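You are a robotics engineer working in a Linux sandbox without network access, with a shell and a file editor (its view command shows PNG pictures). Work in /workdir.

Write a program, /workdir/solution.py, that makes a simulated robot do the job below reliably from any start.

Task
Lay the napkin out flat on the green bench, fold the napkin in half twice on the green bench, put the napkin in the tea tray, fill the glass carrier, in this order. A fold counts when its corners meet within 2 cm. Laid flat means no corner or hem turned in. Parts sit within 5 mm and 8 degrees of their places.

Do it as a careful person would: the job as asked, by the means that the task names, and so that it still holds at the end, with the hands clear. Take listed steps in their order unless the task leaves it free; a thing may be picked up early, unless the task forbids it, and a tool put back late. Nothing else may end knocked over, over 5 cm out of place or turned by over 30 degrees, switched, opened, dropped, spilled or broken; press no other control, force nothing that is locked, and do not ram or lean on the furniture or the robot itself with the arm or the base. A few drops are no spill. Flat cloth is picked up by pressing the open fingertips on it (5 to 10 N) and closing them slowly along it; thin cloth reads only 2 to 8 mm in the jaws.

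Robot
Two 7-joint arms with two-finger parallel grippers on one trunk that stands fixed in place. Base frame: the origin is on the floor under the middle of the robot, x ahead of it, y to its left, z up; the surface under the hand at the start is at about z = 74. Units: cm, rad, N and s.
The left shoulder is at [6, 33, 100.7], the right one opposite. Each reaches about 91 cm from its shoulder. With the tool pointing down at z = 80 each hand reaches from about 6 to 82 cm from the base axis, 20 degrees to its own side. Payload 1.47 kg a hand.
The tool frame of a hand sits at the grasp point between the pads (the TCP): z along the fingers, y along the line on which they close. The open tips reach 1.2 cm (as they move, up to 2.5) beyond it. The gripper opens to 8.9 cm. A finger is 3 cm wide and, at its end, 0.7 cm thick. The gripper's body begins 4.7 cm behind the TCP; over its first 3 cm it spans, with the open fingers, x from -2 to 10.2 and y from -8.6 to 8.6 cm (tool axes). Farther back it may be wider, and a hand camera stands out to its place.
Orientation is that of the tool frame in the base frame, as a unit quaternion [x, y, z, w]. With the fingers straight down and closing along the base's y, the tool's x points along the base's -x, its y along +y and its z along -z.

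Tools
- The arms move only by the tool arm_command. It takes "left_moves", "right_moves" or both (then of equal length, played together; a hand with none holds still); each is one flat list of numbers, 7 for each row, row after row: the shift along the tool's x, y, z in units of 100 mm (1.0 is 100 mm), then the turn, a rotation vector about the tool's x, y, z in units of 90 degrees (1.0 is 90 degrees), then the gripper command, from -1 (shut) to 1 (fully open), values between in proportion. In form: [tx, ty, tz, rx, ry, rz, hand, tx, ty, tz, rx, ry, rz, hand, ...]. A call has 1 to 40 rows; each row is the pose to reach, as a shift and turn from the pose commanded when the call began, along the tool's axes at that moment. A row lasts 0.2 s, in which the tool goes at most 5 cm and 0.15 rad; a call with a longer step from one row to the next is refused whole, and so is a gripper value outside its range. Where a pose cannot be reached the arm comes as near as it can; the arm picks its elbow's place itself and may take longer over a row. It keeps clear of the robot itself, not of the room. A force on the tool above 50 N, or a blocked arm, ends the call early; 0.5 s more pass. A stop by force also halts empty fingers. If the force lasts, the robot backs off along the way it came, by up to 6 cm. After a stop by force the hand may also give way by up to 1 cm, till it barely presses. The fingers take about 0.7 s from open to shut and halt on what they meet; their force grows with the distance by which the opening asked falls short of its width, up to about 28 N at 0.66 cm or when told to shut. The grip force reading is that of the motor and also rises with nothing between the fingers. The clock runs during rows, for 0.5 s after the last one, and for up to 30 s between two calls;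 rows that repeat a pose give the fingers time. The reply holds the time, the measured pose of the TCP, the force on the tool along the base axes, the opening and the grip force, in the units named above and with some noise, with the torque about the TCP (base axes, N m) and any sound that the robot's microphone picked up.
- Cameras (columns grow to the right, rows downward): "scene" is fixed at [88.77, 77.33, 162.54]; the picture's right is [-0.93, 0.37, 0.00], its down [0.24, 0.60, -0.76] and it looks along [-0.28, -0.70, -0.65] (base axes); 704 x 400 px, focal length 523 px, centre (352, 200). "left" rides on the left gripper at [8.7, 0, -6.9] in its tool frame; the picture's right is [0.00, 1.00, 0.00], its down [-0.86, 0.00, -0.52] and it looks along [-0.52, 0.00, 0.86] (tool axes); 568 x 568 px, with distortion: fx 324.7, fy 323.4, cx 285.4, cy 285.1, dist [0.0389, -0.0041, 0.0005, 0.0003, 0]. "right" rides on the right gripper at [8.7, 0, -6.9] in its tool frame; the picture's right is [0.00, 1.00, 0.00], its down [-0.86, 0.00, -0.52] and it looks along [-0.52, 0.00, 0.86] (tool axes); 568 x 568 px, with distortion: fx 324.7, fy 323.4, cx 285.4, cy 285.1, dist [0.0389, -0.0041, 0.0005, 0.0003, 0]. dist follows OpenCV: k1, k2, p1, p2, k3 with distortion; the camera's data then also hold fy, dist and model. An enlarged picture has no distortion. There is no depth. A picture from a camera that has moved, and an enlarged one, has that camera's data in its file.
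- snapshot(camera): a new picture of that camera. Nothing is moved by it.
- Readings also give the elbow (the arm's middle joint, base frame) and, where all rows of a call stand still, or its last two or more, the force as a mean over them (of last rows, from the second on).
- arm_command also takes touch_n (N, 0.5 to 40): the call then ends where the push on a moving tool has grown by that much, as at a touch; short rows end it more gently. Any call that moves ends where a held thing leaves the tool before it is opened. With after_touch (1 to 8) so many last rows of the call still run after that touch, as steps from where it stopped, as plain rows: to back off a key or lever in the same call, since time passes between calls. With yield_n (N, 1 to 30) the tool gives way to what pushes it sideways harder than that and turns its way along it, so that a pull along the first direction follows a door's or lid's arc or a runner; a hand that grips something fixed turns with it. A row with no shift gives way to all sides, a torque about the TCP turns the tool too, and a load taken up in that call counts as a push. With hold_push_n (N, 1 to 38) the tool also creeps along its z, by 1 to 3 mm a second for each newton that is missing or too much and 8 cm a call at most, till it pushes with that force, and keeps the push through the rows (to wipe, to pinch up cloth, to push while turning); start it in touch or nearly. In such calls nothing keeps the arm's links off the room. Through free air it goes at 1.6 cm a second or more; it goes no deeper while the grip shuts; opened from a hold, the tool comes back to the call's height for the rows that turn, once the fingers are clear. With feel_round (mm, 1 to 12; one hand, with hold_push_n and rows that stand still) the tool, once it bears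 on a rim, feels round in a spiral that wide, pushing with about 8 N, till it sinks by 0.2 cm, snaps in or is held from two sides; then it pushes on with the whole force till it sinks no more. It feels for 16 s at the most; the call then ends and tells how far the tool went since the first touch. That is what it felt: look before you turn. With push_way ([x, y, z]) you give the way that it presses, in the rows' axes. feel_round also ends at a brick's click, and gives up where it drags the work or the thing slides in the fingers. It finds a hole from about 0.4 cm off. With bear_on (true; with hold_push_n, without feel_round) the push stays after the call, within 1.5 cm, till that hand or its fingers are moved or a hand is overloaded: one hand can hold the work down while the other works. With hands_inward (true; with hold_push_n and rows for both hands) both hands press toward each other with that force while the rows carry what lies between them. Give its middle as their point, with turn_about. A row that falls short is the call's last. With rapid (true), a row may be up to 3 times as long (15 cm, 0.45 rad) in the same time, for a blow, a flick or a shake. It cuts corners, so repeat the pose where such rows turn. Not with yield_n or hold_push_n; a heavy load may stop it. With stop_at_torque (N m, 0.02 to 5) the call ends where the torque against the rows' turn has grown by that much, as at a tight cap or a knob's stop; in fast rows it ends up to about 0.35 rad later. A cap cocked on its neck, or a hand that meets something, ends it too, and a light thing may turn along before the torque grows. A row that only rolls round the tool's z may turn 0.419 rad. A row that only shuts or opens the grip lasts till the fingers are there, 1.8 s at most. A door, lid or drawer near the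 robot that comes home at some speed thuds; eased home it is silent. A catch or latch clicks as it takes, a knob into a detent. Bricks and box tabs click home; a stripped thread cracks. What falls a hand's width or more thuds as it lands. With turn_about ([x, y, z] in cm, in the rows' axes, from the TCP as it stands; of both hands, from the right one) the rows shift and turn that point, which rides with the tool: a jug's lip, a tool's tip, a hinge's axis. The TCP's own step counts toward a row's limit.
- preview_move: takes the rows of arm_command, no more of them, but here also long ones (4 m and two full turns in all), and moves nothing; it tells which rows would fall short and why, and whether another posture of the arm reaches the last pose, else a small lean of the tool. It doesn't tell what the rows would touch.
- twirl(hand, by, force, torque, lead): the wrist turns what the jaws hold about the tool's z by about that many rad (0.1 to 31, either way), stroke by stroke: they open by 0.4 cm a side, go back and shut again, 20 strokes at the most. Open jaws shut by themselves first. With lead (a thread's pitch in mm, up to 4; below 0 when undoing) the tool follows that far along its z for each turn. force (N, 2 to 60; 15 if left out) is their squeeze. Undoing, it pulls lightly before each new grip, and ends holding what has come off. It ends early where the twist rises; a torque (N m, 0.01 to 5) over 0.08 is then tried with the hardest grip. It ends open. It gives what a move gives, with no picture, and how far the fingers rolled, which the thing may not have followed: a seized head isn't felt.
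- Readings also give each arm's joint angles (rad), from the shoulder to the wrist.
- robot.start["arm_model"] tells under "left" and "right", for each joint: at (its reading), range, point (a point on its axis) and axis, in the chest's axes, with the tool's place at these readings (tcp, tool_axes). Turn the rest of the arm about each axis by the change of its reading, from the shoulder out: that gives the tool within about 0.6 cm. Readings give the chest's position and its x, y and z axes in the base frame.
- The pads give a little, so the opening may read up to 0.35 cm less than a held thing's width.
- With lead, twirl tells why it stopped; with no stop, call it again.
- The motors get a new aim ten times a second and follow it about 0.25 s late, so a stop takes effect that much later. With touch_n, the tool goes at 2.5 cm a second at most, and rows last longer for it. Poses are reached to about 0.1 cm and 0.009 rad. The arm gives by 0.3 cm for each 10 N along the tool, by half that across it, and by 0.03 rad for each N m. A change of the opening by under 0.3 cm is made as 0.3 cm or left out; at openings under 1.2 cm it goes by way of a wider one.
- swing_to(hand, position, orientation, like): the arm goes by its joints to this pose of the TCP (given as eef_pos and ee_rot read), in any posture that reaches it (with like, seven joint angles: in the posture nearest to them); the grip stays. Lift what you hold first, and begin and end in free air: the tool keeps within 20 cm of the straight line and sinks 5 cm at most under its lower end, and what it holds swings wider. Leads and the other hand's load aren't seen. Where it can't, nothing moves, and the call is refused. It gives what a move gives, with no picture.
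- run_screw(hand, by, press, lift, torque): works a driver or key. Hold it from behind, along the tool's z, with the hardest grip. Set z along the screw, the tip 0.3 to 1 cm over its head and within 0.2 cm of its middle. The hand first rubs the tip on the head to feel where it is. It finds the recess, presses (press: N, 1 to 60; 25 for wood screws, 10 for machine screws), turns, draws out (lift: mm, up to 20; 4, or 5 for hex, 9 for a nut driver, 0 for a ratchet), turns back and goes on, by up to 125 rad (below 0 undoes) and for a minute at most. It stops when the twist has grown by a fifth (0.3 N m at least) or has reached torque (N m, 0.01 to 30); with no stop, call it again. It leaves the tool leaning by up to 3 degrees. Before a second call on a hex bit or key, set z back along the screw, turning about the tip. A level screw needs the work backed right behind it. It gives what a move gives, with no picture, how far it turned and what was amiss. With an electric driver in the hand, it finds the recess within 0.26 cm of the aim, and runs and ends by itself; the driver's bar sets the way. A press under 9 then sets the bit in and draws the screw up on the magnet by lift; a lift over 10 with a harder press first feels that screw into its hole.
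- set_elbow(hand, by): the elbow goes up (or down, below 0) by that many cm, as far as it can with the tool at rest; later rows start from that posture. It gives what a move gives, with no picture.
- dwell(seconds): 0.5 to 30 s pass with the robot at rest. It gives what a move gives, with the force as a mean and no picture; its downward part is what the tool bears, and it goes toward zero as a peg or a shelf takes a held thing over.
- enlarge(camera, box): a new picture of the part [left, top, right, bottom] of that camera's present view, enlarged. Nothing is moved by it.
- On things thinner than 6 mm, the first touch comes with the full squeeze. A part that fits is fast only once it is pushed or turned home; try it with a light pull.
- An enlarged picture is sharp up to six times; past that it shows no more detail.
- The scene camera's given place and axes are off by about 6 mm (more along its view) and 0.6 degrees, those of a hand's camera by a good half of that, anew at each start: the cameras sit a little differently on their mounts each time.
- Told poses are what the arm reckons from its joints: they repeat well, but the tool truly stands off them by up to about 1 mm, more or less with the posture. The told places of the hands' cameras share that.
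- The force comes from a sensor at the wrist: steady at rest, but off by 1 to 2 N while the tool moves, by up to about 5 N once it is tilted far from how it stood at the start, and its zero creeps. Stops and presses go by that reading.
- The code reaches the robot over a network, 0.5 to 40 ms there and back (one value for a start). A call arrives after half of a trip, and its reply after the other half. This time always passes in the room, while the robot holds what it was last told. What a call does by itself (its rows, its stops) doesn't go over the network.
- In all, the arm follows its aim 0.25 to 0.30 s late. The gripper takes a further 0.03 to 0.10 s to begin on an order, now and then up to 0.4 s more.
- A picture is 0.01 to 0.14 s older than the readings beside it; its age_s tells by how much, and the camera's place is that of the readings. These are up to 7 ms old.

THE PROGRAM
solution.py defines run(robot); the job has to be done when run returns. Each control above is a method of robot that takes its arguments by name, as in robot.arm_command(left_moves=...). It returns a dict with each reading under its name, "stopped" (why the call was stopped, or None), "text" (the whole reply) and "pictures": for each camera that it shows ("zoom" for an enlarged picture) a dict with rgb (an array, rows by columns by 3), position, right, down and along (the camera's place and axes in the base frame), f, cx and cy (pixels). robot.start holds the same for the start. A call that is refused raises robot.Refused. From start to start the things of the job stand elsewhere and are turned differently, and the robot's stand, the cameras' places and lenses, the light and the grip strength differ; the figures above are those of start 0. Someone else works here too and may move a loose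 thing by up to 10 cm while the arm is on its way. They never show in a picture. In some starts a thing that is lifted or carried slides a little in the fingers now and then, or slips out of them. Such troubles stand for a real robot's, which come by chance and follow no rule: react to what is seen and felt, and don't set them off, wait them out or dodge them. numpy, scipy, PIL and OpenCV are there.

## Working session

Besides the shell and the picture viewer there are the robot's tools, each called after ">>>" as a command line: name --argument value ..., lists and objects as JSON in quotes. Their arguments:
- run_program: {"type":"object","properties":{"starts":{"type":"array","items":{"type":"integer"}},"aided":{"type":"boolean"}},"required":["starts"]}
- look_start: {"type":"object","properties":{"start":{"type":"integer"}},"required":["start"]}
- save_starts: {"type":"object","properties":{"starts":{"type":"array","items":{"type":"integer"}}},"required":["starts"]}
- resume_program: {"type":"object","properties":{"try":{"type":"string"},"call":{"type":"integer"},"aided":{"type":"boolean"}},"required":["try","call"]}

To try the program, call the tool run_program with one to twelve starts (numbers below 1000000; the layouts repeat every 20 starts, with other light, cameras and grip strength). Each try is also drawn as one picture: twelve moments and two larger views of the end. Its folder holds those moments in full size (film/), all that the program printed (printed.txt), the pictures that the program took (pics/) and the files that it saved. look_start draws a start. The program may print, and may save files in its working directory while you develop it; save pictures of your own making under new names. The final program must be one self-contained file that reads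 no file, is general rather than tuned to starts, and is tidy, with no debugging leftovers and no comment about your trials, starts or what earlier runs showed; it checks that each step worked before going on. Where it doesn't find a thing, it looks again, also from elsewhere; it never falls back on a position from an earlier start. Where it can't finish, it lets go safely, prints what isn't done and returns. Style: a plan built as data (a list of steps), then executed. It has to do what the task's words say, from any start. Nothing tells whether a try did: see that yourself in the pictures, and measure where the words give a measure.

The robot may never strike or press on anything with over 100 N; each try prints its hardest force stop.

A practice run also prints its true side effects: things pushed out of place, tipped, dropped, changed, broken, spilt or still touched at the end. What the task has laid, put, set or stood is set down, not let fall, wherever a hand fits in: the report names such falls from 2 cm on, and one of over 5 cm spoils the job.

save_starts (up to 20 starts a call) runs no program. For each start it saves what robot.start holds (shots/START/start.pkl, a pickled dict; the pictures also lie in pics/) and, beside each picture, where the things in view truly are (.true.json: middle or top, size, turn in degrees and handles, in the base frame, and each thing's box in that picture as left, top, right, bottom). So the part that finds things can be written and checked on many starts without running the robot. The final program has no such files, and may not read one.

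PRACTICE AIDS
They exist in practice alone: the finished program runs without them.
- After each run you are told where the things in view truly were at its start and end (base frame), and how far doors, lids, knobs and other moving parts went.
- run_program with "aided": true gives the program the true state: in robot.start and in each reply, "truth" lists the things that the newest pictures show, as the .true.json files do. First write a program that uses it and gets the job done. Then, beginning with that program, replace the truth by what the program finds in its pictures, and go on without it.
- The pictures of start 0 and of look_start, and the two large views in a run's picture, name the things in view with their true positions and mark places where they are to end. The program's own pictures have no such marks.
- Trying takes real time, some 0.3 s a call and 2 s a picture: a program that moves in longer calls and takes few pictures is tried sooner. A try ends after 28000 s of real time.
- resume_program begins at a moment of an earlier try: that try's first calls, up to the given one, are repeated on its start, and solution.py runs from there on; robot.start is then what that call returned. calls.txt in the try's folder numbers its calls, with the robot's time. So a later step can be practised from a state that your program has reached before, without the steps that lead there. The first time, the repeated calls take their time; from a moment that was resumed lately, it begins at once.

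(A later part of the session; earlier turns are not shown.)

```bash
cd /workdir; grep -n -A32 "DONE lay_flat" runs/077_start143/log.txt | head -70 | cut -c1-260; sed -n 108,120p runs/077_start143/calls.txt | cut -c1-120; ls runs/077_start143; cat dev/f4.py
```

```text
50:183 DONE lay_flat
51-183 FLAT 0 [[31.6, -3.6, 74.1], [32.5, -36.8, 74.1], [65.9, -36.4, 74.1], [65.2, -2.8, 74.1]]
52-191 weaves [(100, [2.89, 0.46], [49.69, -20.64]), (100, [2.89, 0.46], [49.47, -20.54])]
53-191 runway (0.0, [34.75, -20.39]) [34.75 -20.39]
54-205 lifted [0.2, 0.2]
55-207 hung way 180 call 105 [[56.8, -2.7, 76.7], [57.4, -36.1, 76.6], [58.4, -36.5, 76.7], [57.9, -2.8, 76.8]] 0.07 93.2 pairs [1.08 1.11 33.84]
56-213 landed call 106 [[49.8, -2.8, 74.2], [49.8, -36.2, 74.1], [49.9, -36.5, 74.3], [49.7, -2.7, 74.3]] 0.5 75.8 pairs [0.17 0.37 33.8]
57-225 fold1 call 115 [[49.8, -2.8, 74.2], [49.8, -36.2, 74.1], [49.9, -36.5, 74.3], [49.7, -2.7, 74.3]] 0.52 75.5 pairs [0.17 0.37 33.8]
58-225 frame [41.89 -19.92] 179.76 [17.62 33.79] area 0.52 mid [[41.9, -19.9, 74.2]]
59-225 sides -17.05 0.0 [([36.16, -20.11], 91.71), ([49.27, -19.62], 88.78)]
60-225 runway (0.0, [42.69, -26.87]) [42.69 -26.87]
61-235 gathered [(1.73, 9.4), (1.67, 9.2)] call 119 [[49.8, -5.2, 74.2], [50.5, -33.6, 74.1], [50.8, -33.7, 74.2], [49.5, -5.2, 74.3]] 0.43 77.0 pairs [0.32 0.33 28.53]
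62-236 !! stopped in row 1 (right hand): the held thing left the tool; the commanded pose is now the [35.62 -20.33 77.86 1.42 28.37 0.81 1.8] [49.56 -19.59 77.48 178.62 0.58 0.22 1.8]
63-237 shut [0.24, 0.27] call 121 [[49.7, -5.5, 74.2], [50.1, -33.4, 74.1], [50.3, -33.5, 74.3], [49.3, -5.6, 74.3]] 0.41 77.4 pairs [0.3 0.42 28.01]
64-240 hung way -90 call 123 [[49.2, -3.8, 76.0], [49.2, -4.9, 76.3], [48.2, -5.5, 76.4], [48.3, -3.1, 76.2]] 0.06 93.1 pairs [1.14 1.16 2.41]
65-245 landed call 124 [[49.7, -12.6, 74.1], [48.5, -12.7, 74.1], [48.4, -13.8, 74.1], [48.9, -12.7, 74.3]] 0.23 77.6 pairs [0.45 0.83 1.77]
66-262 fold2 call 134 [[50.4, -13.1, 74.1], [49.2, -13.1, 74.2], [49.1, -13.9, 74.1], [49.6, -13.1, 74.3]] 0.25 75.9 pairs [0.41 0.81 1.53]
67-262 frame [41.05 -21.27] 266.94 [17.34 17.52] area 0.26 mid [[41.4, -21.0, 74.5]]
68-282 PROBE 2 0 0.0 [(4, 220, 2.7), (2.0, 180, 4.5), (1.5, 150, 6.1), (1.0, 140, 5.5), (0.5, 90, 5.8), (-2, -100, 4.5)] before [[0.77, -0.03], [-0.42, -0.04], [-0.51, -0.82], [-0.02, -0.04]] after [[0.97, 0.17], [-0.23, 0.16], [-0.41, -0.73], [0.17, 0.06]] le
69-282 probed call 143 [[50.6, -12.9, 74.1], [49.4, -12.9, 74.2], [49.2, -13.8, 74.1], [49.8, -13.0, 74.3]] 0.26 75.9 pairs [0.42 0.83 1.66]
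70-289 gathered [(1.67, 14.0)] call 147 [[50.8, -12.8, 74.1], [49.5, -12.7, 74.1], [49.4, -13.6, 74.1], [50.0, -12.8, 74.3]] 0.18 78.3 pairs [0.55 0.82 1.61]
71-296 shut [0.71] call 149 [[50.7, -13.3, 74.1], [49.5, -13.2, 74.1], [49.3, -14.1, 74.1], [49.6, -13.3, 74.3]] 0.17 78.8 pairs [0.24 0.88 1.61]
72-298 up call 150 [[51.1, -15.5, 77.5], [49.8, -16.9, 77.1], [49.5, -17.3, 77.6], [49.7, -15.3, 77.4]] 0.08 88.6 pairs [0.71 1.42 2.41]
73-304 landed [0.3 -0.3 2.9] call 152 [[51.0, -45.3, 74.5], [49.8, -45.4, 74.5], [50.2, -47.2, 74.5], [49.2, -44.9, 74.6]] 0.16 79.4 pairs [0.79 1.2 2.51]
74-307 ironed [([-0.2, 1.6, 9.3], 75.76)]
75-308 !! stopped in row 3 (right hand): the held thing left the tool; the commanded pose is now the [44.37 -57.06 80.76 185.27 0.34 0.13 8.9]
76-317 tray call 161 [[50.5, -45.0, 74.5], [49.4, -45.1, 74.5], [50.0, -47.0, 74.5], [49.5, -45.2, 74.7]] 0.26 76.5 pairs [0.24 1.04 2.06]
77-317 frame [42.13 -54.24] 273.84 [17.23 17.2] area 0.26 mid [[42.5, -54.0, 74.7]]
78-335 PROBE 2 0 0.4 [(4, 190, 2.6), (2.0, 180, 3.6), (1.5, 140, 5.1), (1.0, 100, 5.3), (0.5, 80, 5.3)] before [[1.01, 0.28], [-0.1, 0.32], [0.28, -1.64], [-0.02, 0.21]] after [[1.2, 0.16], [0.08, 0.2], [0.47, -1.76], [0.27, 0.07]] lean 0.0
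79-335 probed call 169 [[50.7, -45.1, 74.5], [49.6, -45.2, 74.5], [50.2, -47.1, 74.5], [49.8, -45.3, 74.7]] 0.26 76.4 pairs [0.3 0.94 2.06]
80-335 UNFOLD stack
81-335 EXP {until: 560, shift1: 0.25, shift2: 0.1}
82-335 rooms ([48.75, -20.39], 0.0, 16.75) 3.94 [15.29, 13.86, 23.88, 23.33]
--
127:483 DONE lay_flat
128-483 FLAT 0 [[68.1, -3.7, 74.1], [35.0, 0.8, 74.1], [30.1, -32.3, 74.3], [63.1, -36.8, 74.4]]
129-489 weaves [(100, [0.46, 0.46], [48.01, -19.17]), (100, [0.46, 0.46], [48.11, -19.27])]
130-489 runway (0.0, [34.75, -20.39]) [34.75 -20.39]
131-500 lifted [0.2, 0.2]
132-503 hung way 180 call 264 [[59.5, -2.3, 76.7], [57.7, -3.1, 76.4], [55.8, -35.8, 76.5], [58.2, -35.6, 76.8]] 0.09 93.3 pairs [1.99 2.43 33.7]
133-508 landed call 265 [[50.1, -1.7, 74.4], [49.8, -2.5, 74.1], [49.8, -36.2, 74.1], [50.0, -35.7, 74.8]] 0.5 75.9 pairs [0.88 0.91 34.5]
134-525 fold1 call 274 [[50.2, -1.8, 74.4], [49.9, -2.6, 74.1], [49.8, -36.2, 74.2], [50.0, -35.7, 74.8]] 0.51 75.5 pairs [0.81 0.91 34.4]
135-525 frame [41.95 -19.76] 179.89 [17.13 33.63] area 0.51 mid [[42.1, -19.7, 74.2]]
136-525 sides -16.29 0.0 [([36.13, -19.69], 85.47), ([48.17, -19.17], 87.52)]
137-525 runway (0.0, [42.13, -26.43]) [42.13 -26.43]
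138-534 gathered [(1.63, 9.8), (1.63, 7.9)] call 277 [[50.2, -4.2, 74.1], [49.6, -4.5, 74.1], [50.6, -33.9, 74.2], [50.8, -33.1, 75.0]] 0.44 76.8 pairs [0.67 1.15 29.7]
139-537 shut [0.92, 0.27] call 279 [[50.6, -5.1, 74.1], [49.7, -4.9, 74.1], [49.9, -34.0, 74.3], [50.4, -32.4, 74.9]] 0.43 77.5 pairs [0.92 1.78 29.1]
140-537 AGAIN [0.92, 0.27]
141-541 ironed [([-0.9, 0.2, 8.3], 76.51), ([-1.8, -0.3, 7.1], 76.07)]
142-551 fold1 call 288 [[51.3, -3.6, 74.1], [50.5, -3.5, 74.1], [50.1, -36.3, 74.2], [50.6, -34.8, 74.9]] 0.5 75.6 pairs [0.81 1.73 32.8]
143-551 frame [42.35 -20.28] 179.14 [17.17 33.03] area 0.50 mid [[42.5, -20.1, 74.3]]
144-551 sides -16.48 0.0 [([36.64, -20.1], 87.32), ([48.75, -19.03], 87.22)]
145-551 runway (0.0, [42.57, -26.57]) [42.57 -26.57]
146-560 gathered [(1.8, 10.2), (1.67, 10.3)] call 291 [[51.3, -5.4, 74.1], [50.8, -5.8, 74.1], [50.6, -34.4, 74.3], [51.2, -32.8, 74.8]] 0.43 77.2 pairs [0.64 1.78 29.01]
147-561 !! stopped in row 1 (right hand): the held thing left the tool; the commanded pose is now the [36.19 -20.26 77.89 -2.25 28.46 -1.25 1.8] [49. -18.93 77.5 177.14 0.34 -0.01 1.8]
148-566 shut [0.27, 0.27] call 293 [[49.7, -5.2, 74.1], [49.1, -5.4, 74.1], [49.2, -34.8, 74.3], [50.4, -32.5, 74.7]] 0.42 77.5 pairs [0.63 2.62 29.6]
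149-569 hung way -91 call 295 [[50.9, -1.2, 76.7], [50.1, -2.5, 76.5], [47.3, -3.1, 74.1], [48.9, -4.1, 76.8]] 0.08 93.0 pairs [1.54 2.02 4.83]
150-574 landed call 296 [[50.9, -13.1, 74.1], [49.8, -12.9, 74.1], [46.6, -11.0, 74.7], [48.7, -14.3, 74.1]] 0.25 77.3 pairs [1.12 1.78 4.82]
151-590 fold2 call 305 [[50.9, -13.7, 74.1], [49.8, -13.3, 74.1], [47.2, -10.9, 74.7], [49.0, -14.3, 74.1]] 0.29 76.2 pairs [1.17 1.28 4.68]
152-590 frame [41.36 -20.72] 267.13 [18.67 17.59] area 0.28 mid [[41.5, -21.1, 74.4]]
153-611 PROBE 2 0 0.0 [(4, 220, 2.0), (2.0, 100, 2.9), (1.5, 80, 2.8), (1.0, 40, 2.4), (0.5, 10, 2.0), (-2, 40, -0.1)] before [[-0.11, -0.36], [-1.26, 0.07], [-4.13, 2.42], [-1.94, -0.84]] after [[-0.01, -0.36], [-1.16, 0.06], [-4.13, 2.42], [-1.84, -0.84]] le
154-611 probed call 315 [[51.0, -13.7, 74.1], [49.9, -13.3, 74.1], [47.2, -10.9, 74.7], [49.1, -14.3, 74.1]] 0.29 76.2 pairs [1.17 1.28 4.76]
108 216.9 s arm_command
109 218.6 s arm_command
110 220.2 s arm_command
111 221.4 s arm_command
112 221.4 s snapshot
113 223.6 s arm_command
114 224.6 s arm_command
115 224.6 s snapshot
116 227.2 s swing_to
117 230.2 s arm_command
118 231.5 s arm_command
119 234.7 s arm_command
120 235.7 s arm_command
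calls.txt
d01_top.jpg
d02_aim.jpg
d03_top.jpg
d04_aim.jpg
d05_top.jpg
d06_aim.jpg
d07_top.jpg
d08_top.jpg
d09_both.jpg
d10_both.jpg
d11_both.jpg
d12_both.jpg
d13_fold1.jpg
d14_both.jpg
d15_both.jpg
d16_fold2.jpg
d17_both.jpg
d18_both.jpg
d19_tray.jpg
d20_both.jpg
d21_both.jpg
d22_fold2.jpg
d23_top.jpg
d24_aim.jpg
d25_aim.jpg
d26_top.jpg
d27_top.jpg
d28_top.jpg
d29_both.jpg
d30_both.jpg
d31_both.jpg
d32_both.jpg
d33_fold1.jpg
d34_both.jpg
d35_both.jpg
d36_fold1.jpg
d37_both.jpg
d38_both.jpg
d39_fold2.jpg
film
film.png
log.txt
moves.txt
pics
printed.txt
solution.py
views01_strip.pkl
views02_stack.pkl
views03_tray.pkl
views04_stack.pkl
views05_strip.pkl
views06_strip.pkl
views07_stack.pkl
# stages of fold 2, corners labelled To Ti Bi Bo from the FLAT line; along = toward the free ends (+y), across = +x
import sys,re,glob,numpy as np,ast
np.set_printoptions(precision=1,suppress=True,linewidth=200,floatmode='fixed',sign=' ')
def C_of(l):
    m=re.search(r'\[\[.*?\]\]',l); return np.array(ast.literal_eval(m.group(0)))
for d in sorted(sum([glob.glob(g) for g in sys.argv[1:]],[])):
    o=None;st={}
    for l in open(d+'/log.txt'):
        w=l.split()
        if len(w)<2: continue
        if w[1]=='EXP': exp=re.findall(r'shift\d: ([-\d.]+)',l)
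        if w[1]=='FLAT':
            C=C_of(l)[:,:2]; C=C-C.mean(0); o=[(C@v).argmax() for v in ((1,1),(-1,1),(-1,-1),(1,-1))]; st={}; n=0
        if o is None or '[[' not in l: continue
        if w[1]=='hung' and w[2]=='way': way=float(w[3])
        if w[1] in('fold1','gathered','shut','hung','landed','fold2','up','tray') and 'pairs' in l:
            C=C_of(l[l.index('call'):])[o]
            if w[1]=='fold1': print(d[5:],w[0],exp,'fold1 in-out L',(C[1]-C[0])[:2],'R',(C[2]-C[3])[:2]); n=1; C1=C
            elif n and w[1] in('gathered','shut'): print('     %-8s'%w[1],'L',(C[1]-C[0])[:2],'R',(C[2]-C[3])[:2],'moved To',(C[0]-C1[0])[:2],'Bo',(C[3]-C1[3])[:2],l[l.index(w[1])+len(w[1]):l.index('call')])
            elif n and w[1] in ('hung','up'): print('     %-8s'%w[1],'z',C[:,2]-C[0,2],'x',C[:,0]-C[0,0],'y',C[:,1]-C[0,1])
            elif n:
                u=np.array([np.cos(np.radians(way+180)),np.sin(np.radians(way+180))]); v=np.array([u[1],-u[0]]); P=(C-C[0])[:,:2]
                print('     %-8s'%w[1],'along',P@u,'across',P@v,'gap',l.split('pairs')[1].split()[-1].strip(']'))
        if w[1]=='UNFOLD': o=None
```

```bash
cd /workdir; grep -n -B14 -A6 "not gripped\|slipped from the fingers" runs/077_start144/log.txt runs/077_start147/log.txt | cut -c1-250 | head -120; cat parts/p6_bench.py
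```

```text
runs/077_start144/log.txt-1-0 scene [45.09 -24.29] [45.09 -54.29] [54.8 5.13]
runs/077_start144/log.txt-2-30 stock {left: [0.39, -0.12, 0.23, -0.28, 0.08, -0.03], right: [0.58, -0.34, 0.02, -0.03, -0.06, 0.14]} rms 0.03 [48.88 -57.85 -6.3] [56.32 4.65 -33.63] [[30.88, -2.62], [40.46, 0.47], [42.47, 9.72], [33.75, 9.12]] 24.60
runs/077_start144/log.txt-3-30 EXP {until: 560, shift1: 0.25, shift2: 0.1}
runs/077_start144/log.txt-4-30 rooms ([48.75, -25.1], 0.0, 16.75) 4.90 [2.84, 5.82, 15.06, 14.46]
runs/077_start144/log.txt-5-37 seen [[30.78, -2.62]]
runs/077_start144/log.txt-6-41 MOVED chai glass [32.5, 2.3, 78.0] 0 call 28
runs/077_start144/log.txt-7-49 gripped 0.0 81.36
runs/077_start144/log.txt:8:49 FAIL the glass was not gripped
runs/077_start144/log.txt-9-53 EXP {until: 560, shift1: 0.25, shift2: 0.1}
runs/077_start144/log.txt-10-53 rooms ([48.75, -25.1], 0.0, 16.75) 4.90 [2.84, 5.82, 15.06, 14.46]
runs/077_start144/log.txt-11-55 seen [[32.52, 2.2]]
runs/077_start144/log.txt-12-55 FAIL a glass is no longer where it stood
runs/077_start144/log.txt-13-55 scene [45.09 -24.29] [45.09 -54.29] [54.8 5.13]
runs/077_start144/log.txt-14-70 elbow right [13.9 -27.76 128.95] [10.0, -12.4, 121.8]
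--
runs/077_start147/log.txt-1-0 scene [42.05 -31.37] [41.88 -61.01] [48.7 0.68]
runs/077_start147/log.txt-2-15 stock {left: [0.49, 0.12, -0.34, 0.16, -0.22, 0.11], right: [0.33, 0.26, -0.07, 0.03, -0.06, 0.38]} rms 0.01 [41.98 -59.83 -15.88] [49.39 2.28 -8.89] [[27.71, -7.28], [35.99, -7.11], [35.69, 3.2], [27.13, 3.54]] 19.28
runs/077_start147/log.txt-3-15 EXP {until: 560, shift1: 0.25, shift2: 0.1}
runs/077_start147/log.txt-4-15 rooms ([48.75, -27.58], 0.0, 16.75) 5.90 [2.56, 0.71, 11.02, 12.16]
runs/077_start147/log.txt-5-24 seen [[36.02, -7.15], [27.89, -7.33]]
runs/077_start147/log.txt-6-28 MOVED chai glass [34.5, -16.5, 78.0] 0 call 22
runs/077_start147/log.txt-7-38 gripped 0.0 81.37
runs/077_start147/log.txt:8:38 FAIL the glass was not gripped
runs/077_start147/log.txt-9-42 EXP {until: 560, shift1: 0.25, shift2: 0.1}
runs/077_start147/log.txt-10-42 rooms ([48.75, -27.58], 0.0, 16.75) 5.90 [2.56, 0.71, 11.02, 12.16]
runs/077_start147/log.txt-11-43 seen [[27.86, -7.31]]
runs/077_start147/log.txt-12-43 FAIL a glass is no longer where it stood
runs/077_start147/log.txt-13-43 scene [42.05 -31.37] [41.88 -61.01] [48.7 0.68]
runs/077_start147/log.txt-14-59 stock {left: [0.5, 0.17, -0.39, 0.09, -0.22, 0.21], right: [0.36, 0.44, -0.13, -0.14, -0.1, 0.8]} rms 0.20 [41.97 -59.8 -15.48] [49.43 2.32 -8.72] [[34.35, -16.34], [27.72, -7.32], [35.69, 3.21], [27.11, 3.56]] 19.23
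runs/077_start147/log.txt-15-59 EXP {until: 560, shift1: 0.25, shift2: 0.1}
runs/077_start147/log.txt-16-59 rooms ([51.75, -31.3], -10.0, 16.75) 9.19 [-0.01, 8.39, 12.31, 15.99]
runs/077_start147/log.txt-17-71 seen [[34.37, -16.4]]
runs/077_start147/log.txt-18-82 gripped 5.36 81.42
runs/077_start147/log.txt-19-86 MOVED chai glass [44.4, 17.6, 78.0] 0 call 52
runs/077_start147/log.txt-20-95 !! stopped in row 19 (left hand): the force on the tool changed by as much as was asked; the [44.35 17.66 80.9 89.88 0. 0. 0.]
runs/077_start147/log.txt-21-95 carrying 5.36 [0.2 0.4 0.4]
runs/077_start147/log.txt-22-99 rooms ([50.25, -25.55], -2.0, 16.75) 3.99 [3.43, 8.49, 10.69, 23.22]
runs/077_start147/log.txt-23-100 seen [[27.72, -7.36]]
runs/077_start147/log.txt-24-110 gripped 5.42 81.45
runs/077_start147/log.txt-25-110 MOVED chai glass [26.7, -7.2, 78.0] 0 call 60
runs/077_start147/log.txt-26-112 !! stopped in row 5 (left hand): the held thing left the tool; the commanded pose is now the [27.67 -7.39 99.4 88.54 -0.08 0.08 0.]
runs/077_start147/log.txt-27-124 carrying 0.0 [0.1 0.2 0.1]
runs/077_start147/log.txt:28:124 FAIL a glass slipped from the fingers
runs/077_start147/log.txt-29-128 scene [42.05 -31.37] [41.88 -61.01] [48.7 0.68]
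runs/077_start147/log.txt-30-143 stock {left: [0.53, 0.05, -0.24, 0.29, -0.17, -0.02], right: [0.43, 0.26, -0.44, -0.07, 0.03, 0.67]} rms 0.02 [42.05 -59.94 -15.53] [49.4 2.25 -9.07] [[26.61, -6.97], [35.74, 3.18], [27.2, 3.55]] 19.18
runs/077_start147/log.txt-31-148 stock {left: [0.54, 0.09, -0.25, 0.21, -0.18, 0.15], right: [0.43, 0.26, -0.44, -0.07, 0.03, 0.67]} rms 0.02 [42.05 -59.94 -15.53] [49.41 2.27 -8.86] [[26.61, -7.01], [35.71, 3.17], [27.17, 3.53], [44.26, 17.71]] 19.1
runs/077_start147/log.txt-32-148 EXP {until: 560, shift1: 0.25, shift2: 0.1}
runs/077_start147/log.txt-33-148 rooms ([48.75, -25.94], -6.0, 16.75) 4.51 [4.24, 7.83, 9.91, 23.19]
runs/077_start147/log.txt-34-154 seen [[26.58, -7.11]]
# ---------------------------------------------------------------- what stands where
class Bench:
    """Finds the things on the bench and remembers where they were last seen."""

    def __init__(self, arms):
        self.arms = arms
        self.napkin = self.tray = self.carrier = None
        self.glasses = []           # those that stand on the bench
        self.filled = set()         # the rings of the carrier that hold one
        self.front = 0.0            # x of the bench's front edge
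        self.strays = []            # where the last view seemed to show a thing out of place
        self.known = False          # whether all this is up to date

    def posts(self, without=None):
        """Everything that a hand must keep clear of, as upright cylinders."""
        posts = [(*glass, GLASS_RADIUS, GLASS_RIM) for glass in self.glasses if glass is not without]
        posts += [(*ring, FLOOR_RADIUS, RING_HEIGHT + WIRE) for ring in ring_places(self.carrier)]
        posts += [(*ring_places(self.carrier)[ring], GLASS_RADIUS, GLASS_RIM + SEAT) for ring in self.filled]
        posts.append((*self.carrier[:2], 1.5, HANDLE_TOP - 0.3))
        corners = square(self.tray[:2], self.tray[2], TRAY_HALF - 0.4)
        for a, b in zip(corners, np.roll(corners, 1, 0)):
            posts += [(*point, 0.55, TRAY_RIM) for point in np.linspace(a, b, 26)[1:-1]]
        return np.array(posts)

    def surface(self, xy):
        """The height of what lies under a place."""
        return TRAY_FLOOR if square_distance(xy, self.tray[:2], self.tray[2], TRAY_HALF) < 0 else BENCH

    def view_pose(self, hand, centre, height, yaw):
        """The pose, if any, that has the camera this high over a place and the fingers beside it."""
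        for tilt in (16, 22, 10, 4):
            pose = Pose(0, 0, 0, yaw, *(-tilt * unit(yaw)))
            eye = at_height(centre + 0.01 * height * (tilt - 16) * unit(yaw), BENCH + height)
            pose = Pose(*(eye - pose.axes @ CAMERA), yaw, *pose.lean)
            if within_reach(hand, pose):
                return pose
        return None

    def view(self, hand, centre, height, yaws):
        """Look down on a place, from the first of the yaws that the arm reaches, else from nearby."""
        arms, other = self.arms, HANDS[hand == "left"]
        if not arms.holds(other) and norm(arms.pose(other).xy - centre) < 28:
            arms.park(other)
        for back, yaw in itertools.product(sorted(range(27, -13, -3), key=abs), yaws):
            pose = self.view_pose(hand, centre - back * unit(bearing(hand, centre)), height, yaw)
            if pose is None or arms.holds(other) and gap_between({hand: pose, other: arms.pose(other)}) < 6:
                continue
            if arms.travel({hand: pose.but(grip=0.0) if arms.holds(hand) else pose}):
                return arms.look(hand)
        raise Failure("no view of the bench could be reached")

    def handy_yaws(self, hand, yaws=(90, 180, 270)):
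        return sorted(yaws, key=lambda yaw: abs(yaw - self.arms.pose(hand).yaw))

    def survey(self):
        """Find everything from several sides, and from that the errors of the hands' cameras."""
        scene = View(self.arms.robot.start["pictures"]["scene"])
        middle = np.array([50.0, -15.0])
        cloth = Cloth(Map(scene, middle, 45, BENCH + 2, cell=0.25))
        heap = cloth.centre if cloth.found else middle
        tray, carrier = find_tray(scene, middle, 70), find_carrier(scene, middle, 45)
        tray = heap - (0, 30) if tray is None else tray[:2]
        carrier = heap + (0, 30) if carrier is None else carrier[:2]
        trace("scene", heap, tray, carrier)  # DBG
        self.napkin = heap if self.napkin is None else self.napkin
        self.arms.aside["right"] = tray[1] - 4
        beside = np.array([(self.front_in(scene, heap) + carrier[0]) / 2, carrier[1]])
        tour = [("left", beside, 36, 45), ("left", carrier, 24, 150), ("left", beside, 36, 260)]
        turns = self.handy_yaws("right", (70, 270))
        tour += [("right", tray, 42, turns[0]), ("right", (tray + heap) / 2, 30, 180),
                 ("right", heap + (0, 6), 45, turns[1])]
        search = [("left", np.array([x, y]), 45, 180) for x, y in ((33, 15), (33, 0), (58, 20), (58, 0))]
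        search += [("right", np.array([x, y]), 45, 180) for x, y in ((45, -55), (58, -35), (45, -15))]
        views = []
        for count, (hand, centre, height, yaw) in enumerate(tour + search, 1):
            views.append((hand, self.view(hand, centre, height, [yaw, 180])))
            if count >= len(tour) and self.take_stock(views):
                self.known = True
                return
        if self.tray is None:
            raise Failure("the tray or the carrier was not found")
        self.known = True

    def take_stock(self, views):
        """Calibrate the cameras on these views and note what they show. True if nothing is missing."""
        trays, carriers = ([find(view, view.place[:2], 35) for _, view in views] for find in (find_tray, find_carrier))
        trays, carriers = borne_out(trays), borne_out(carriers)
        if trays is None or carriers is None:
            return False
        self.arms.mounts = calibrate([(hand, view, landmarks(view, tray, carrier))
                                      for (hand, view), tray, carrier in zip(views, trays, carriers)])
        views = [View(view.picture, self.arms.mounts[hand]) for hand, view in views]
        trays, carriers = ([pose for view, rough in zip(views, roughs) if rough is not None
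                            and (pose := find(view, rough[:2], 25)) is not None]
                           for find, roughs in ((find_tray, trays), (find_carrier, carriers)))
        if not trays or not carriers:
            return False
        self.tray = trays[0]
        self.note_carrier(carriers[0])
        seen = np.reshape([glass for view in views for glass in find_glasses(view, view.place[:2], 35)
                           if norm(glass - ring_places(self.carrier)).min() > 4.5], (-1, 2))
        self.glasses = []
        for glass in seen:
            same = seen[norm(seen - glass) < 1]
            if len(same) > 1 and all(norm(glass - known) > 4 for known in self.glasses):
                self.glasses.append(same.mean(0))
        self.front = min(self.front_in(view, view.place[:2]) for view in views)
        trace("stock", self.arms.mounts, "rms %.3f" % calibrate.rms, self.tray, self.carrier, self.glasses, self.front)  # DBG
        return len(self.glasses) + len(self.filled) >= 4

    def front_in(self, view, near):
        """The least x at which a view shows the green bench."""
        chart = Map(view, near, 40, cell=0.5)
        green = ndimage.binary_opening(bare_bench(chart), iterations=2)
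        return chart.grid[largest_patch(green, green)][:, 0].min(initial=near[0])

    def note_carrier(self, pose):
        """Note the carrier's pose, with its rings numbered as before. Returns whether it has stayed put."""
        old = pose if self.carrier is None else self.carrier
        self.carrier = np.array([*pose[:2], old[2] + wrap(pose[2] - old[2], 90)])
        return norm(ring_places(self.carrier) - ring_places(old)).max() < 2

    def shows_stray(self, view):
        """Follow the tray in a view. Returns whether it seems to show a glass or the carrier in a new place."""
        near = view.place[:2]
        tray, carrier = find_tray(view, near), find_carrier(view, near, 35)
        if tray is not None and norm(tray[:2] - self.tray[:2]) > 0.6:
            trace("   tray now", tray, self.tray)  # DBG
            self.tray = tray
        known, before = np.vstack([*self.glasses, ring_places(self.carrier)]), self.strays
        # Seen aslant, the foot of a glass can pass for its mouth.
        self.strays = [glass for glass in find_glasses(view, near, 35)
                       if 1.5 + 0.2 * norm(glass - near) < norm(glass - known).min() < 12]
        if carrier is not None and 1.5 < norm(carrier[:2] - self.carrier[:2]) < 15:
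            self.strays.append(carrier[:2])
        if self.strays: trace("   strays", self.strays, near)  # DBG
        if any(norm(place - other) < 1.5 for place in self.strays for other in before):
            raise Moved("a glass or the carrier has been moved")
        return bool(self.strays)

    def see_napkin(self, hand="right", whole=True, height=45.0, z=BENCH + 0.2):
        """The napkin as seen from above, whole if it can be."""
        best = None
        for attempt, shift in enumerate([(0, 0), (0, 0), (8, 0), (-8, 0), (0, -20), (0, 20)]):
            order = np.roll(self.handy_yaws(hand), -attempt)
            view = self.view(hand, self.napkin + shift, height + 3 * min(attempt, 2), order)
            if self.shows_stray(view) and attempt == 0:
                continue
            cloth = Cloth(Map(view, view.place[:2], 40, z, cell=0.2))
            if cloth.found:
                self.napkin = (cloth.outline.min(0) + cloth.outline.max(0)) / 2
                cloth = Cloth(Map(view, self.napkin, 28, z), self.front + 1.5)
                trace_cloth(cloth)  # DBG
                if cloth.found and (cloth.whole or not whole):
                    return cloth
                if cloth.found and best is not None:
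                    return max(best, cloth, key=lambda seen: seen.area)
                best = cloth if cloth.found else None
        raise Failure("the napkin was not found")

    def see_both_ways(self, height, z, aside=(0, 0)):
        """The napkin from above with the hand turned two opposite ways, so that the camera's errors cancel."""
        views = [self.view("right", self.napkin + aside, height, [yaw]) for yaw in self.handy_yaws("right", (90, 270))]
        try:
            for view in views:
                self.shows_stray(view)
        except Moved:
            self.survey()
        cloths = [Cloth(Map(view, self.napkin, 26, z), self.front + 1.5) for view in views]
        if not all(cloth.found for cloth in cloths):
            raise Failure("the napkin is no longer where it lay")
        for cloth in cloths: trace_cloth(cloth, "both")  # DBG
        return cloths

    def free_spot(self):
        """The centre and turn at which the flat napkin has most room and is well in reach."""
        posts = self.posts()
        nearest = max(32.0, self.front + 3.0) + NAPKIN / 2
        margins = posts[:, 2] + 0.8 * (posts[:, 3] > TRAY_RIM)

        def merit(spot):
            room = (square_distance(posts[:, :2], spot[:2], spot[2], NAPKIN / 2) - margins).min()
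            return min(room, 2 + 0.2 * (room - 2)) - 0.1 * (spot[0] - nearest) - 0.04 * abs(spot[2])

        spots = itertools.product(nearest + np.arange(0, 4, 1.5),
                                  np.arange(self.tray[1] + 24, self.tray[1] + 48, 0.25), range(-10, 11, 2))
        spot = max(map(np.array, spots), key=merit)
        return spot[:2], spot[2]
```

```bash
cd /workdir; python3 dev/f4.py 'runs/077*' | cut -c1-170
```

```text
077_start141 400 ['0.25', '0.1'] fold1 in-out L [-0.1  1.3] R [-0.2  0.2]
077_start141 438 ['0.25', '0.1'] fold1 in-out L [ 0.0  1.2] R [-0.2  0.2]
     gathered L [-0.1  1.2] R [-0.2  0.2] moved To [-0.8 -2.3] Bo [ 0.8  3.0]  [(1.77, 9.6), (1.8, 8.1)] 
     shut     L [-0.2  1.2] R [-0.1  0.1] moved To [-1.3 -2.1] Bo [ 0.3  3.3]  [0.29, 0.29] 
     hung     z [ 0.0 -2.1 -0.4 -0.7] x [ 0.0  0.1 -0.5 -0.1] y [ 0.0 -1.1 -2.4 -3.6]
     landed   along [ 0.0  1.6  0.0 -0.2] across [ 0.0 -0.3 -1.5 -0.9] gap 2.
     fold2    along [ 0.0  1.7  0.4  0.1] across [ 0.0 -0.1 -1.3 -0.8] gap 1.93
     gathered L [-0.3  1.5] R [-0.5  0.3] moved To [ 0.6 -9.7] Bo [-0.4 23.3]  [(1.91, 14.1)] 
     shut     L [ 0.0  1.4] R [-0.5  0.2] moved To [  0.4 -10.9] Bo [-0.4 21.9]  [0.41] 
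     up       z [ 0.0 -1.8 -0.7 -0.8] x [ 0.0  0.7 -0.4 -0.1] y [ 0.0 -1.2 -2.5 -3.2]
     landed   along [ 0.0  1.4 -0.5 -0.8] across [ 0.0  0.1 -0.7 -0.2] gap 2.22
     tray     along [ 0.0  1.5 -0.3 -0.5] across [ 0.0  0.1 -0.9 -0.4] gap 2.06
077_start142 306 ['0.25', '0.1'] fold1 in-out L [ 1.0  0.1] R [-0.1 -0.1]
     gathered L [ 1.0  0.2] R [-0.1 -0.1] moved To [ 0.1 -2.6] Bo [ 0.3  2.6]  [(1.68, 11.0), (1.8, 10.5)] 
     shut     L [ 1.1  0.2] R [-0.2 -0.4] moved To [ 0.1 -2.8] Bo [-0.3  2.9]  [0.27, 0.32] 
     hung     z [ 0.0 -0.3 -1.7  0.0] x [ 0.0  1.5 -1.5 -0.2] y [ 0.0 -2.2 -2.3 -3.7]
     landed   along [ 0.0  0.1  1.5 -0.6] across [ 0.0  1.0 -3.1 -1.6] gap 4.38
     fold2    along [ 0.0  0.2  1.5 -0.5] across [ 0.0  1.0 -3.2 -1.7] gap 4.44
077_start142 473 ['0.25', '0.1'] fold1 in-out L [-0.9  0.1] R [ 0.0 -0.7]
     gathered L [-0.8  0.0] R [ 0.0 -0.8] moved To [ 0.0 -2.7] Bo [ 0.7  2.6]  [(1.77, 9.6), (1.84, 9.0)] 
     shut     L [-0.9  0.1] R [-0.4 -1.7] moved To [-0.5 -3.1] Bo [-0.7  2.9]  [0.53, 0.27] 
077_start142 498 ['0.25', '0.1'] fold1 in-out L [-0.9  0.1] R [-0.4 -1.8]
     gathered L [-0.9  0.0] R [-0.3 -1.7] moved To [ 0.3 -2.2] Bo [ 1.1  2.6]  [(1.77, 9.2), (1.8, 8.7)] 
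     shut     L [-0.8  0.1] R [-0.3 -1.6] moved To [-0.4 -2.6] Bo [ 0.5  3.0]  [0.32, 0.32] 
     hung     z [ 0.0 -0.5  0.7  2.4] x [ 0.0 -1.3 -0.4 -0.1] y [ 0.0 -1.6 -4.9 -5.9]
     landed   along [ 0.0  0.4 -3.0 -7.1] across [ 0.0 -1.3 -0.6 -1.8] gap 7.52
     fold2    along [ 0.0  0.3 -2.7 -6.5] across [ 0.0 -1.2  0.5 -1.2] gap 6.8
077_start143 225 ['0.25', '0.1'] fold1 in-out L [ 0.1 -0.1] R [-0.1  0.3]
     gathered L [ 0.3  0.0] R [-0.3  0.1] moved To [-0.2 -2.5] Bo [ 0.9  2.8]  [(1.73, 9.4), (1.67, 9.2)] 
     shut     L [ 0.4  0.1] R [-0.2  0.1] moved To [-0.4 -2.9] Bo [ 0.4  3.0]  [0.24, 0.27] 
     hung     z [ 0.0 -0.2  0.1  0.2] x [ 0.0  0.9  0.9 -0.1] y [ 0.0 -0.7 -1.8 -2.4]
     landed   along [ 0.0  0.1 -0.0 -1.1] across [ 0.0  0.8 -0.4 -0.5] gap 1.77
     fold2    along [ 0.0  0.0 -0.0 -0.8] across [ 0.0  0.8 -0.4 -0.5] gap 1.53
     gathered L [ 0.8  0.0] R [ 0.1  0.9] moved To [  0.3 -10.1] Bo [-0.5 22.9]  [(1.67, 14.0)] 
     shut     L [ 1.1  0.0] R [ 0.2  0.9] moved To [ -0.1 -10.6] Bo [-0.6 22.4]  [0.71] 
     up       z [ 0.0  0.1 -0.3  0.2] x [ 0.0  1.4  0.1 -0.2] y [ 0.0 -0.2 -1.6 -2.0]
     landed   along [ 0.0 -0.4 -0.5 -2.3] across [ 0.0  1.8  0.6  1.0] gap 2.51
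     tray     along [ 0.0  0.2  0.1 -1.8] across [ 0.0  1.0 -0.1  0.5] gap 2.06
     gathered L [ 1.0  0.1] R [-0.5  1.9] moved To [  0.6 -43.1] Bo [  0.8 -11.2]  [(1.77, 13.4)] 
     shut     L [ 1.6 -0.3] R [-0.5  1.9] moved To [ -0.3 -42.9] Bo [  0.6 -11.4]  [0.71] 
     up       z [ 0.0  0.3 -0.1  1.0] x [ 0.0  1.8  0.8  0.9] y [ 0.0 -0.1 -1.6 -2.2]
     landed   along [ 0.0 -0.3 -0.4 -2.7] across [ 0.0  1.9  0.8  1.3] gap 3.
     fold2    along [ 0.0  0.0 -0.1 -2.3] across [ 0.0  1.7  0.6  1.1] gap 2.56
077_start143 525 ['0.25', '0.1'] fold1 in-out L [-0.3 -0.8] R [-0.2 -0.5]
     gathered L [-0.6 -0.3] R [-0.2 -0.8] moved To [ 0.0 -2.4] Bo [ 0.8  2.6]  [(1.63, 9.8), (1.63, 7.9)] 
     shut     L [-0.9  0.2] R [-0.5 -1.6] moved To [ 0.4 -3.3] Bo [ 0.4  3.3]  [0.92, 0.27] 
077_start143 551 ['0.25', '0.1'] fold1 in-out L [-0.8  0.1] R [-0.5 -1.5]
     gathered L [-0.5 -0.4] R [-0.6 -1.6] moved To [ 0.0 -1.8] Bo [ 0.6  2.0]  [(1.8, 10.2), (1.67, 10.3)] 
     shut     L [-0.6 -0.2] R [-1.2 -2.3] moved To [-1.6 -1.6] Bo [-0.2  2.3]  [0.27, 0.27] 
     hung     z [ 0.0 -0.2 -2.6  0.1] x [ 0.0 -0.8 -3.6 -2.0] y [ 0.0 -1.3 -1.9 -2.9]
     landed   along [ 0.0  0.2  2.0 -1.2] across [ 0.0 -1.1 -4.3 -2.2] gap 4.82
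     fold2    along [ 0.0  0.4  2.7 -0.6] across [ 0.0 -1.1 -3.7 -1.9] gap 4.68
077_start144 336 ['0.25', '0.1'] fold1 in-out L [ 0.2 -0.1] R [-0.4  0.2]
077_start144 374 ['0.25', '0.1'] fold1 in-out L [ 0.2 -0.1] R [-0.4  0.2]
     gathered L [ 0.3  0.0] R [-0.5  0.1] moved To [-0.3 -2.3] Bo [ 0.6  2.7]  [(1.63, 10.0), (1.73, 9.2)] 
     shut     L [ 0.1  0.5] R [-0.6  0.0] moved To [-2.2 -2.5] Bo [ 0.8  3.2]  [0.29, 0.24] 
     hung     z [ 0.0 -2.4 -1.8 -1.7] x [ 0.0 -1.1 -0.1  0.8] y [ 0.0 -0.3 -4.5 -4.7]
     landed   along [ 0.0  2.2  0.3 -0.5] across [ 0.0 -1.2 -0.0  1.2] gap 3.66
     fold2    along [ 0.0  2.2  0.3 -0.7] across [ 0.0 -0.8  0.1  1.2] gap 3.59
077_start145 178 ['0.25', '0.1'] fold1 in-out L [-0.4  0.0] R [-0.1 -1.3]
     gathered L [-0.2 -0.2] R [ 0.0 -1.6] moved To [-0.6 -1.6] Bo [ 0.8  2.8]  [(1.85, 10.6), (1.79, 8.8)] 
     shut     L [-1.2  0.5] R [-0.1 -1.7] moved To [-0.2 -2.1] Bo [-0.1  2.9]  [0.29, 0.29] 
     hung     z [ 0.0 -1.6 -1.7  0.8] x [ 0.0 -2.7 -0.3  0.0] y [ 0.0  0.4 -1.0 -0.9]
     landed   along [ 0.0  1.6  1.3 -1.3] across [ 0.0 -3.2 -1.3 -0.5] gap 3.98
     fold2    along [ 0.0  1.7  1.9 -0.7] across [ 0.0 -3.2 -0.3  0.5] gap 4.43
077_start145 474 ['0.25', '0.1'] fold1 in-out L [-0.8  0.4] R [-2.1  2.6]
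     gathered L [-0.7  0.5] R [-2.8  2.2] moved To [-0.8 -2.1] Bo [ 1.0  2.9]  [(1.72, 9.9), (1.79, 8.1)] 
     shut     L [-1.0  1.0] R [-2.3  2.4] moved To [-1.0 -2.7] Bo [ 0.3  3.1]  [0.29, 0.29] 
     hung     z [ 0.0 -0.9  0.2 -1.4] x [ 0.0 -1.0 -3.0 -0.3] y [ 0.0  0.7 -0.8 -2.7]
     landed   along [ 0.0  0.6 -2.1 -1.3] across [ 0.0 -0.8 -2.8  0.9] gap 3.83
     fold2    along [ 0.0  0.9 -1.8 -1.6] across [ 0.0 -0.4 -2.9  0.9] gap 3.89
077_start146 587 ['0.25', '0.1'] fold1 in-out L [ 2.5 -1.2] R [-0.3 -2.1]
     gathered L [ 2.5 -1.3] R [-0.2 -2.2] moved To [ 0.3 -2.2] Bo [ 0.7  2.5]  [(1.72, 10.2), (1.88, 8.6)] 
     shut     L [ 2.5 -1.3] R [-0.4 -2.8] moved To [ 0.6 -2.8] Bo [-0.1  3.1]  [0.4, 0.28] 
     hung     z [ 0.0  0.1 -3.3 -1.5] x [ 0.0  2.1  3.9  4.1] y [ 0.0 -1.9 -4.6 -2.7]
     landed   along [ 0.0 -0.1  3.7  0.9] across [ 0.0  1.3  1.9  3.3] gap 4.35
     fold2    along [ 0.0 -0.2  4.7  1.3] across [ 0.0  1.7  2.3  3.6] gap 5.35
077_start147 359 ['0.25', '0.1'] fold1 in-out L [ 0.2  0.3] R [-0.1  0.5]
077_start147 395 ['0.25', '0.1'] fold1 in-out L [ 0.2  0.3] R [-0.1  0.5]
     gathered L [ 0.1  0.3] R [-0.2  0.5] moved To [ 0.1 -2.4] Bo [ 1.1  2.9]  [(1.83, 10.2), (1.64, 10.6)] 
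     shut     L [-0.1  0.7] R [-0.1  0.5] moved To [ 0.0 -2.6] Bo [ 0.5  3.0]  [0.25, 0.25] 
     hung     z [ 0.0 -1.6  0.3  0.2] x [ 0.0 -0.6 -0.5 -0.8] y [ 0.0 -0.4 -2.4 -2.7]
     landed   along [ 0.0  1.6 -0.5 -1.1] across [ 0.0 -0.8 -1.2 -0.8] gap 2.73
     fold2    along [ 0.0  1.6 -0.3 -0.9] across [ 0.0 -0.6 -1.1 -0.7] gap 2.53
077_start148 256 ['0.25', '0.1'] fold1 in-out L [-0.4  0.2] R [ 0.2 -0.2]
     gathered L [-0.5  0.4] R [ 0.3 -0.3] moved To [ 0.0 -2.5] Bo [ 1.3  2.8]  [(1.67, 8.9), (1.61, 7.4)] 
     shut     L [-0.5  0.8] R [ 0.3 -0.7] moved To [-0.2 -3.0] Bo [ 0.6  3.1]  [0.68, 0.28] 
077_start148 281 ['0.25', '0.1'] fold1 in-out L [-0.2  0.1] R [ 0.3 -0.7]
     gathered L [-1.0  1.1] R [ 0.3 -0.9] moved To [ 0.1 -2.1] Bo [ 1.5  3.0]  [(1.77, 9.8), (1.8, 9.8)] 
     shut     L [-1.1  1.4] R [ 0.1 -1.1] moved To [ 0.0 -2.4] Bo [ 0.7  2.6]  [0.87, 0.31] 
077_start148 306 ['0.25', '0.1'] fold1 in-out L [-0.9  1.1] R [ 0.2 -0.7]
     gathered L [-0.9  1.0] R [ 0.4 -0.7] moved To [-0.3 -1.9] Bo [ 1.3  2.7]  [(1.77, 9.8), (1.77, 10.7)] 
     shut     L [-1.2  1.3] R [ 0.4 -0.8] moved To [-0.3 -2.2] Bo [ 0.0  2.4]  [0.31, 0.28] 
     hung     z [ 0.0 -2.3 -2.3 -0.5] x [ 0.0 -2.5  1.7  1.9] y [ 0.0  0.1  0.5 -1.5]
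     landed   along [ 0.0  2.3  2.4  0.0] across [ 0.0 -2.6  1.8  2.4] gap 5.51
     fold2    along [ 0.0  2.2  2.2 -0.1] across [ 0.0 -2.5  2.0  2.6] gap 5.6
077_start148 556 ['0.25', '0.1'] fold1 in-out L [-0.2  1.0] R [ 1.3  0.9]
     gathered L [-0.2  1.4] R [ 1.2  1.0] moved To [ 0.1 -2.5] Bo [ 1.2  2.8]  [(1.8, 10.0), (1.49, 8.8)] 
     shut     L [-0.3  1.5] R [ 1.1  0.7] moved To [-0.5 -2.6] Bo [ 0.7  2.9]  [0.28, 0.31] 
     hung     z [ 0.0 -1.9  0.2  0.1] x [ 0.0 -0.7  2.1  1.6] y [ 0.0  0.2 -1.3 -1.6]
     landed   along [ 0.0  2.1 -0.4 -0.8] across [ 0.0 -1.0  0.8  0.4] gap 3.27
     fold2    along [ 0.0  2.3 -0.1 -0.5] across [ 0.0 -1.1  0.4  0.0] gap 3.07
077_start150 459 ['0.25', '0.1'] fold1 in-out L [-0.3  0.8] R [ 0.1  0.7]
077_start150 496 ['0.25', '0.1'] fold1 in-out L [-0.3  0.9] R [ 0.5  0.5]
     gathered L [-0.2  0.9] R [ 0.4  0.5] moved To [ 0.0 -2.2] Bo [ 1.0  2.8]  [(1.79, 10.7), (1.85, 8.6)] 
     shut     L [-0.2  1.5] R [ 0.5  0.3] moved To [ 0.0 -2.5] Bo [ 0.4  3.1]  [0.29, 0.29] 
     hung     z [ 0.0 -1.7  0.3  0.1] x [ 0.0 -1.1  0.3  0.4] y [ 0.0  0.2 -1.4 -2.6]
     landed   along [ 0.0  1.8 -0.3 -0.9] across [ 0.0 -0.4  0.4  0.5] gap 2.94
     fold2    along [ 0.0  2.4  0.2 -0.4] across [ 0.0 -0.4  1.1  1.1] gap 3.26
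077_start151 318 ['0.25', '0.1'] fold1 in-out L [-0.1 -0.5] R [-0.2 -0.6]
     gathered L [-0.1 -0.5] R [ 0.0 -0.7] moved To [-0.3 -2.3] Bo [ 0.6  2.7]  [(1.77, 10.1), (1.79, 9.5)] 
     shut     L [-0.4 -0.3] R [ 0.0 -1.0] moved To [-0.5 -2.8] Bo [-0.1  3.1]  [0.37, 0.28] 
     hung     z [ 0.0 -0.5 -1.3  0.4] x [ 0.0 -1.5  2.1  2.3] y [ 0.0 -0.1 -1.9 -2.6]
     landed   along [ 0.0  0.5  1.2 -1.3] across [ 0.0 -1.7  1.5  2.1] gap 4.21
     fold2    along [ 0.0  0.4  1.7 -0.4] across [ 0.0 -1.6  2.5  3.0] gap 4.69
077_start152 270 ['0.25', '0.1'] fold1 in-out L [ 0.7  0.4] R [ 0.1 -0.6]
     gathered L [ 0.8  0.3] R [ 0.1 -0.6] moved To [ 0.1 -2.2] Bo [ 0.8  2.8]  [(1.8, 9.8), (1.64, 7.3)] 
     shut     L [ 0.9  0.3] R [-0.2 -0.9] moved To [-0.3 -2.2] Bo [ 0.2  3.3]  [0.31, 0.28] 
     hung     z [ 0.0 -0.3 -1.1  0.5] x [ 0.0  1.0 -1.8 -0.6] y [ 0.0 -0.3 -2.6 -3.0]
     landed   along [ 0.0  0.2 -0.8 -1.0] across [ 0.0  0.8 -3.9 -1.4] gap 4.79
     fold2    along [ 0.0  0.2 -0.3 -0.7] across [ 0.0  1.0 -3.5 -1.0] gap 4.53
077_start152 435 ['0.25', '0.1'] fold1 in-out L [-0.9 -0.2] R [ 0.1 -0.6]
     gathered L [-0.8 -0.3] R [ 0.3 -0.6] moved To [-0.6 -2.5] Bo [ 0.4  2.8]  [(1.77, 11.1), (1.71, 9.3)] 
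     shut     L [-0.8 -0.1] R [ 0.1 -1.4] moved To [-0.6 -2.8] Bo [-0.1  3.4]  [0.93, 0.28] 
077_start152 464 ['0.25', '0.1'] fold1 in-out L [-0.9  0.0] R [ 0.2 -1.3]
     gathered L [-0.9 -0.2] R [ 0.2 -1.3] moved To [ 0.0 -2.3] Bo [ 0.8  2.8]  [(1.67, 10.9), (1.71, 8.1)] 
     shut     L [-0.9  0.0] R [ 0.0 -1.6] moved To [ 0.0 -2.6] Bo [ 0.3  2.7]  [0.81, 0.28] 
077_start152 488 ['0.25', '0.1'] fold1 in-out L [-0.9  0.0] R [ 0.2 -1.4]
     gathered L [-0.9 -0.1] R [ 0.2 -1.4] moved To [ 0.1 -2.3] Bo [ 0.8  2.6]  [(1.89, 10.7), (1.8, 9.1)] 
     shut     L [-0.9 -0.2] R [-0.2 -2.1] moved To [-0.5 -2.7] Bo [ 0.1  2.7]  [0.28, 0.28] 
     hung     z [ 0.0 -0.2  0.0  1.8] x [ 0.0 -1.7  1.1  1.0] y [ 0.0 -0.3 -3.6 -3.5]
     landed   along [ 0.0  0.4 -0.7 -2.3] across [ 0.0 -1.6  0.3  0.3] gap 3.32
     fold2    along [ 0.0  0.3 -0.2 -2.1] across [ 0.0 -1.5  0.4  0.6] gap 3.24
```

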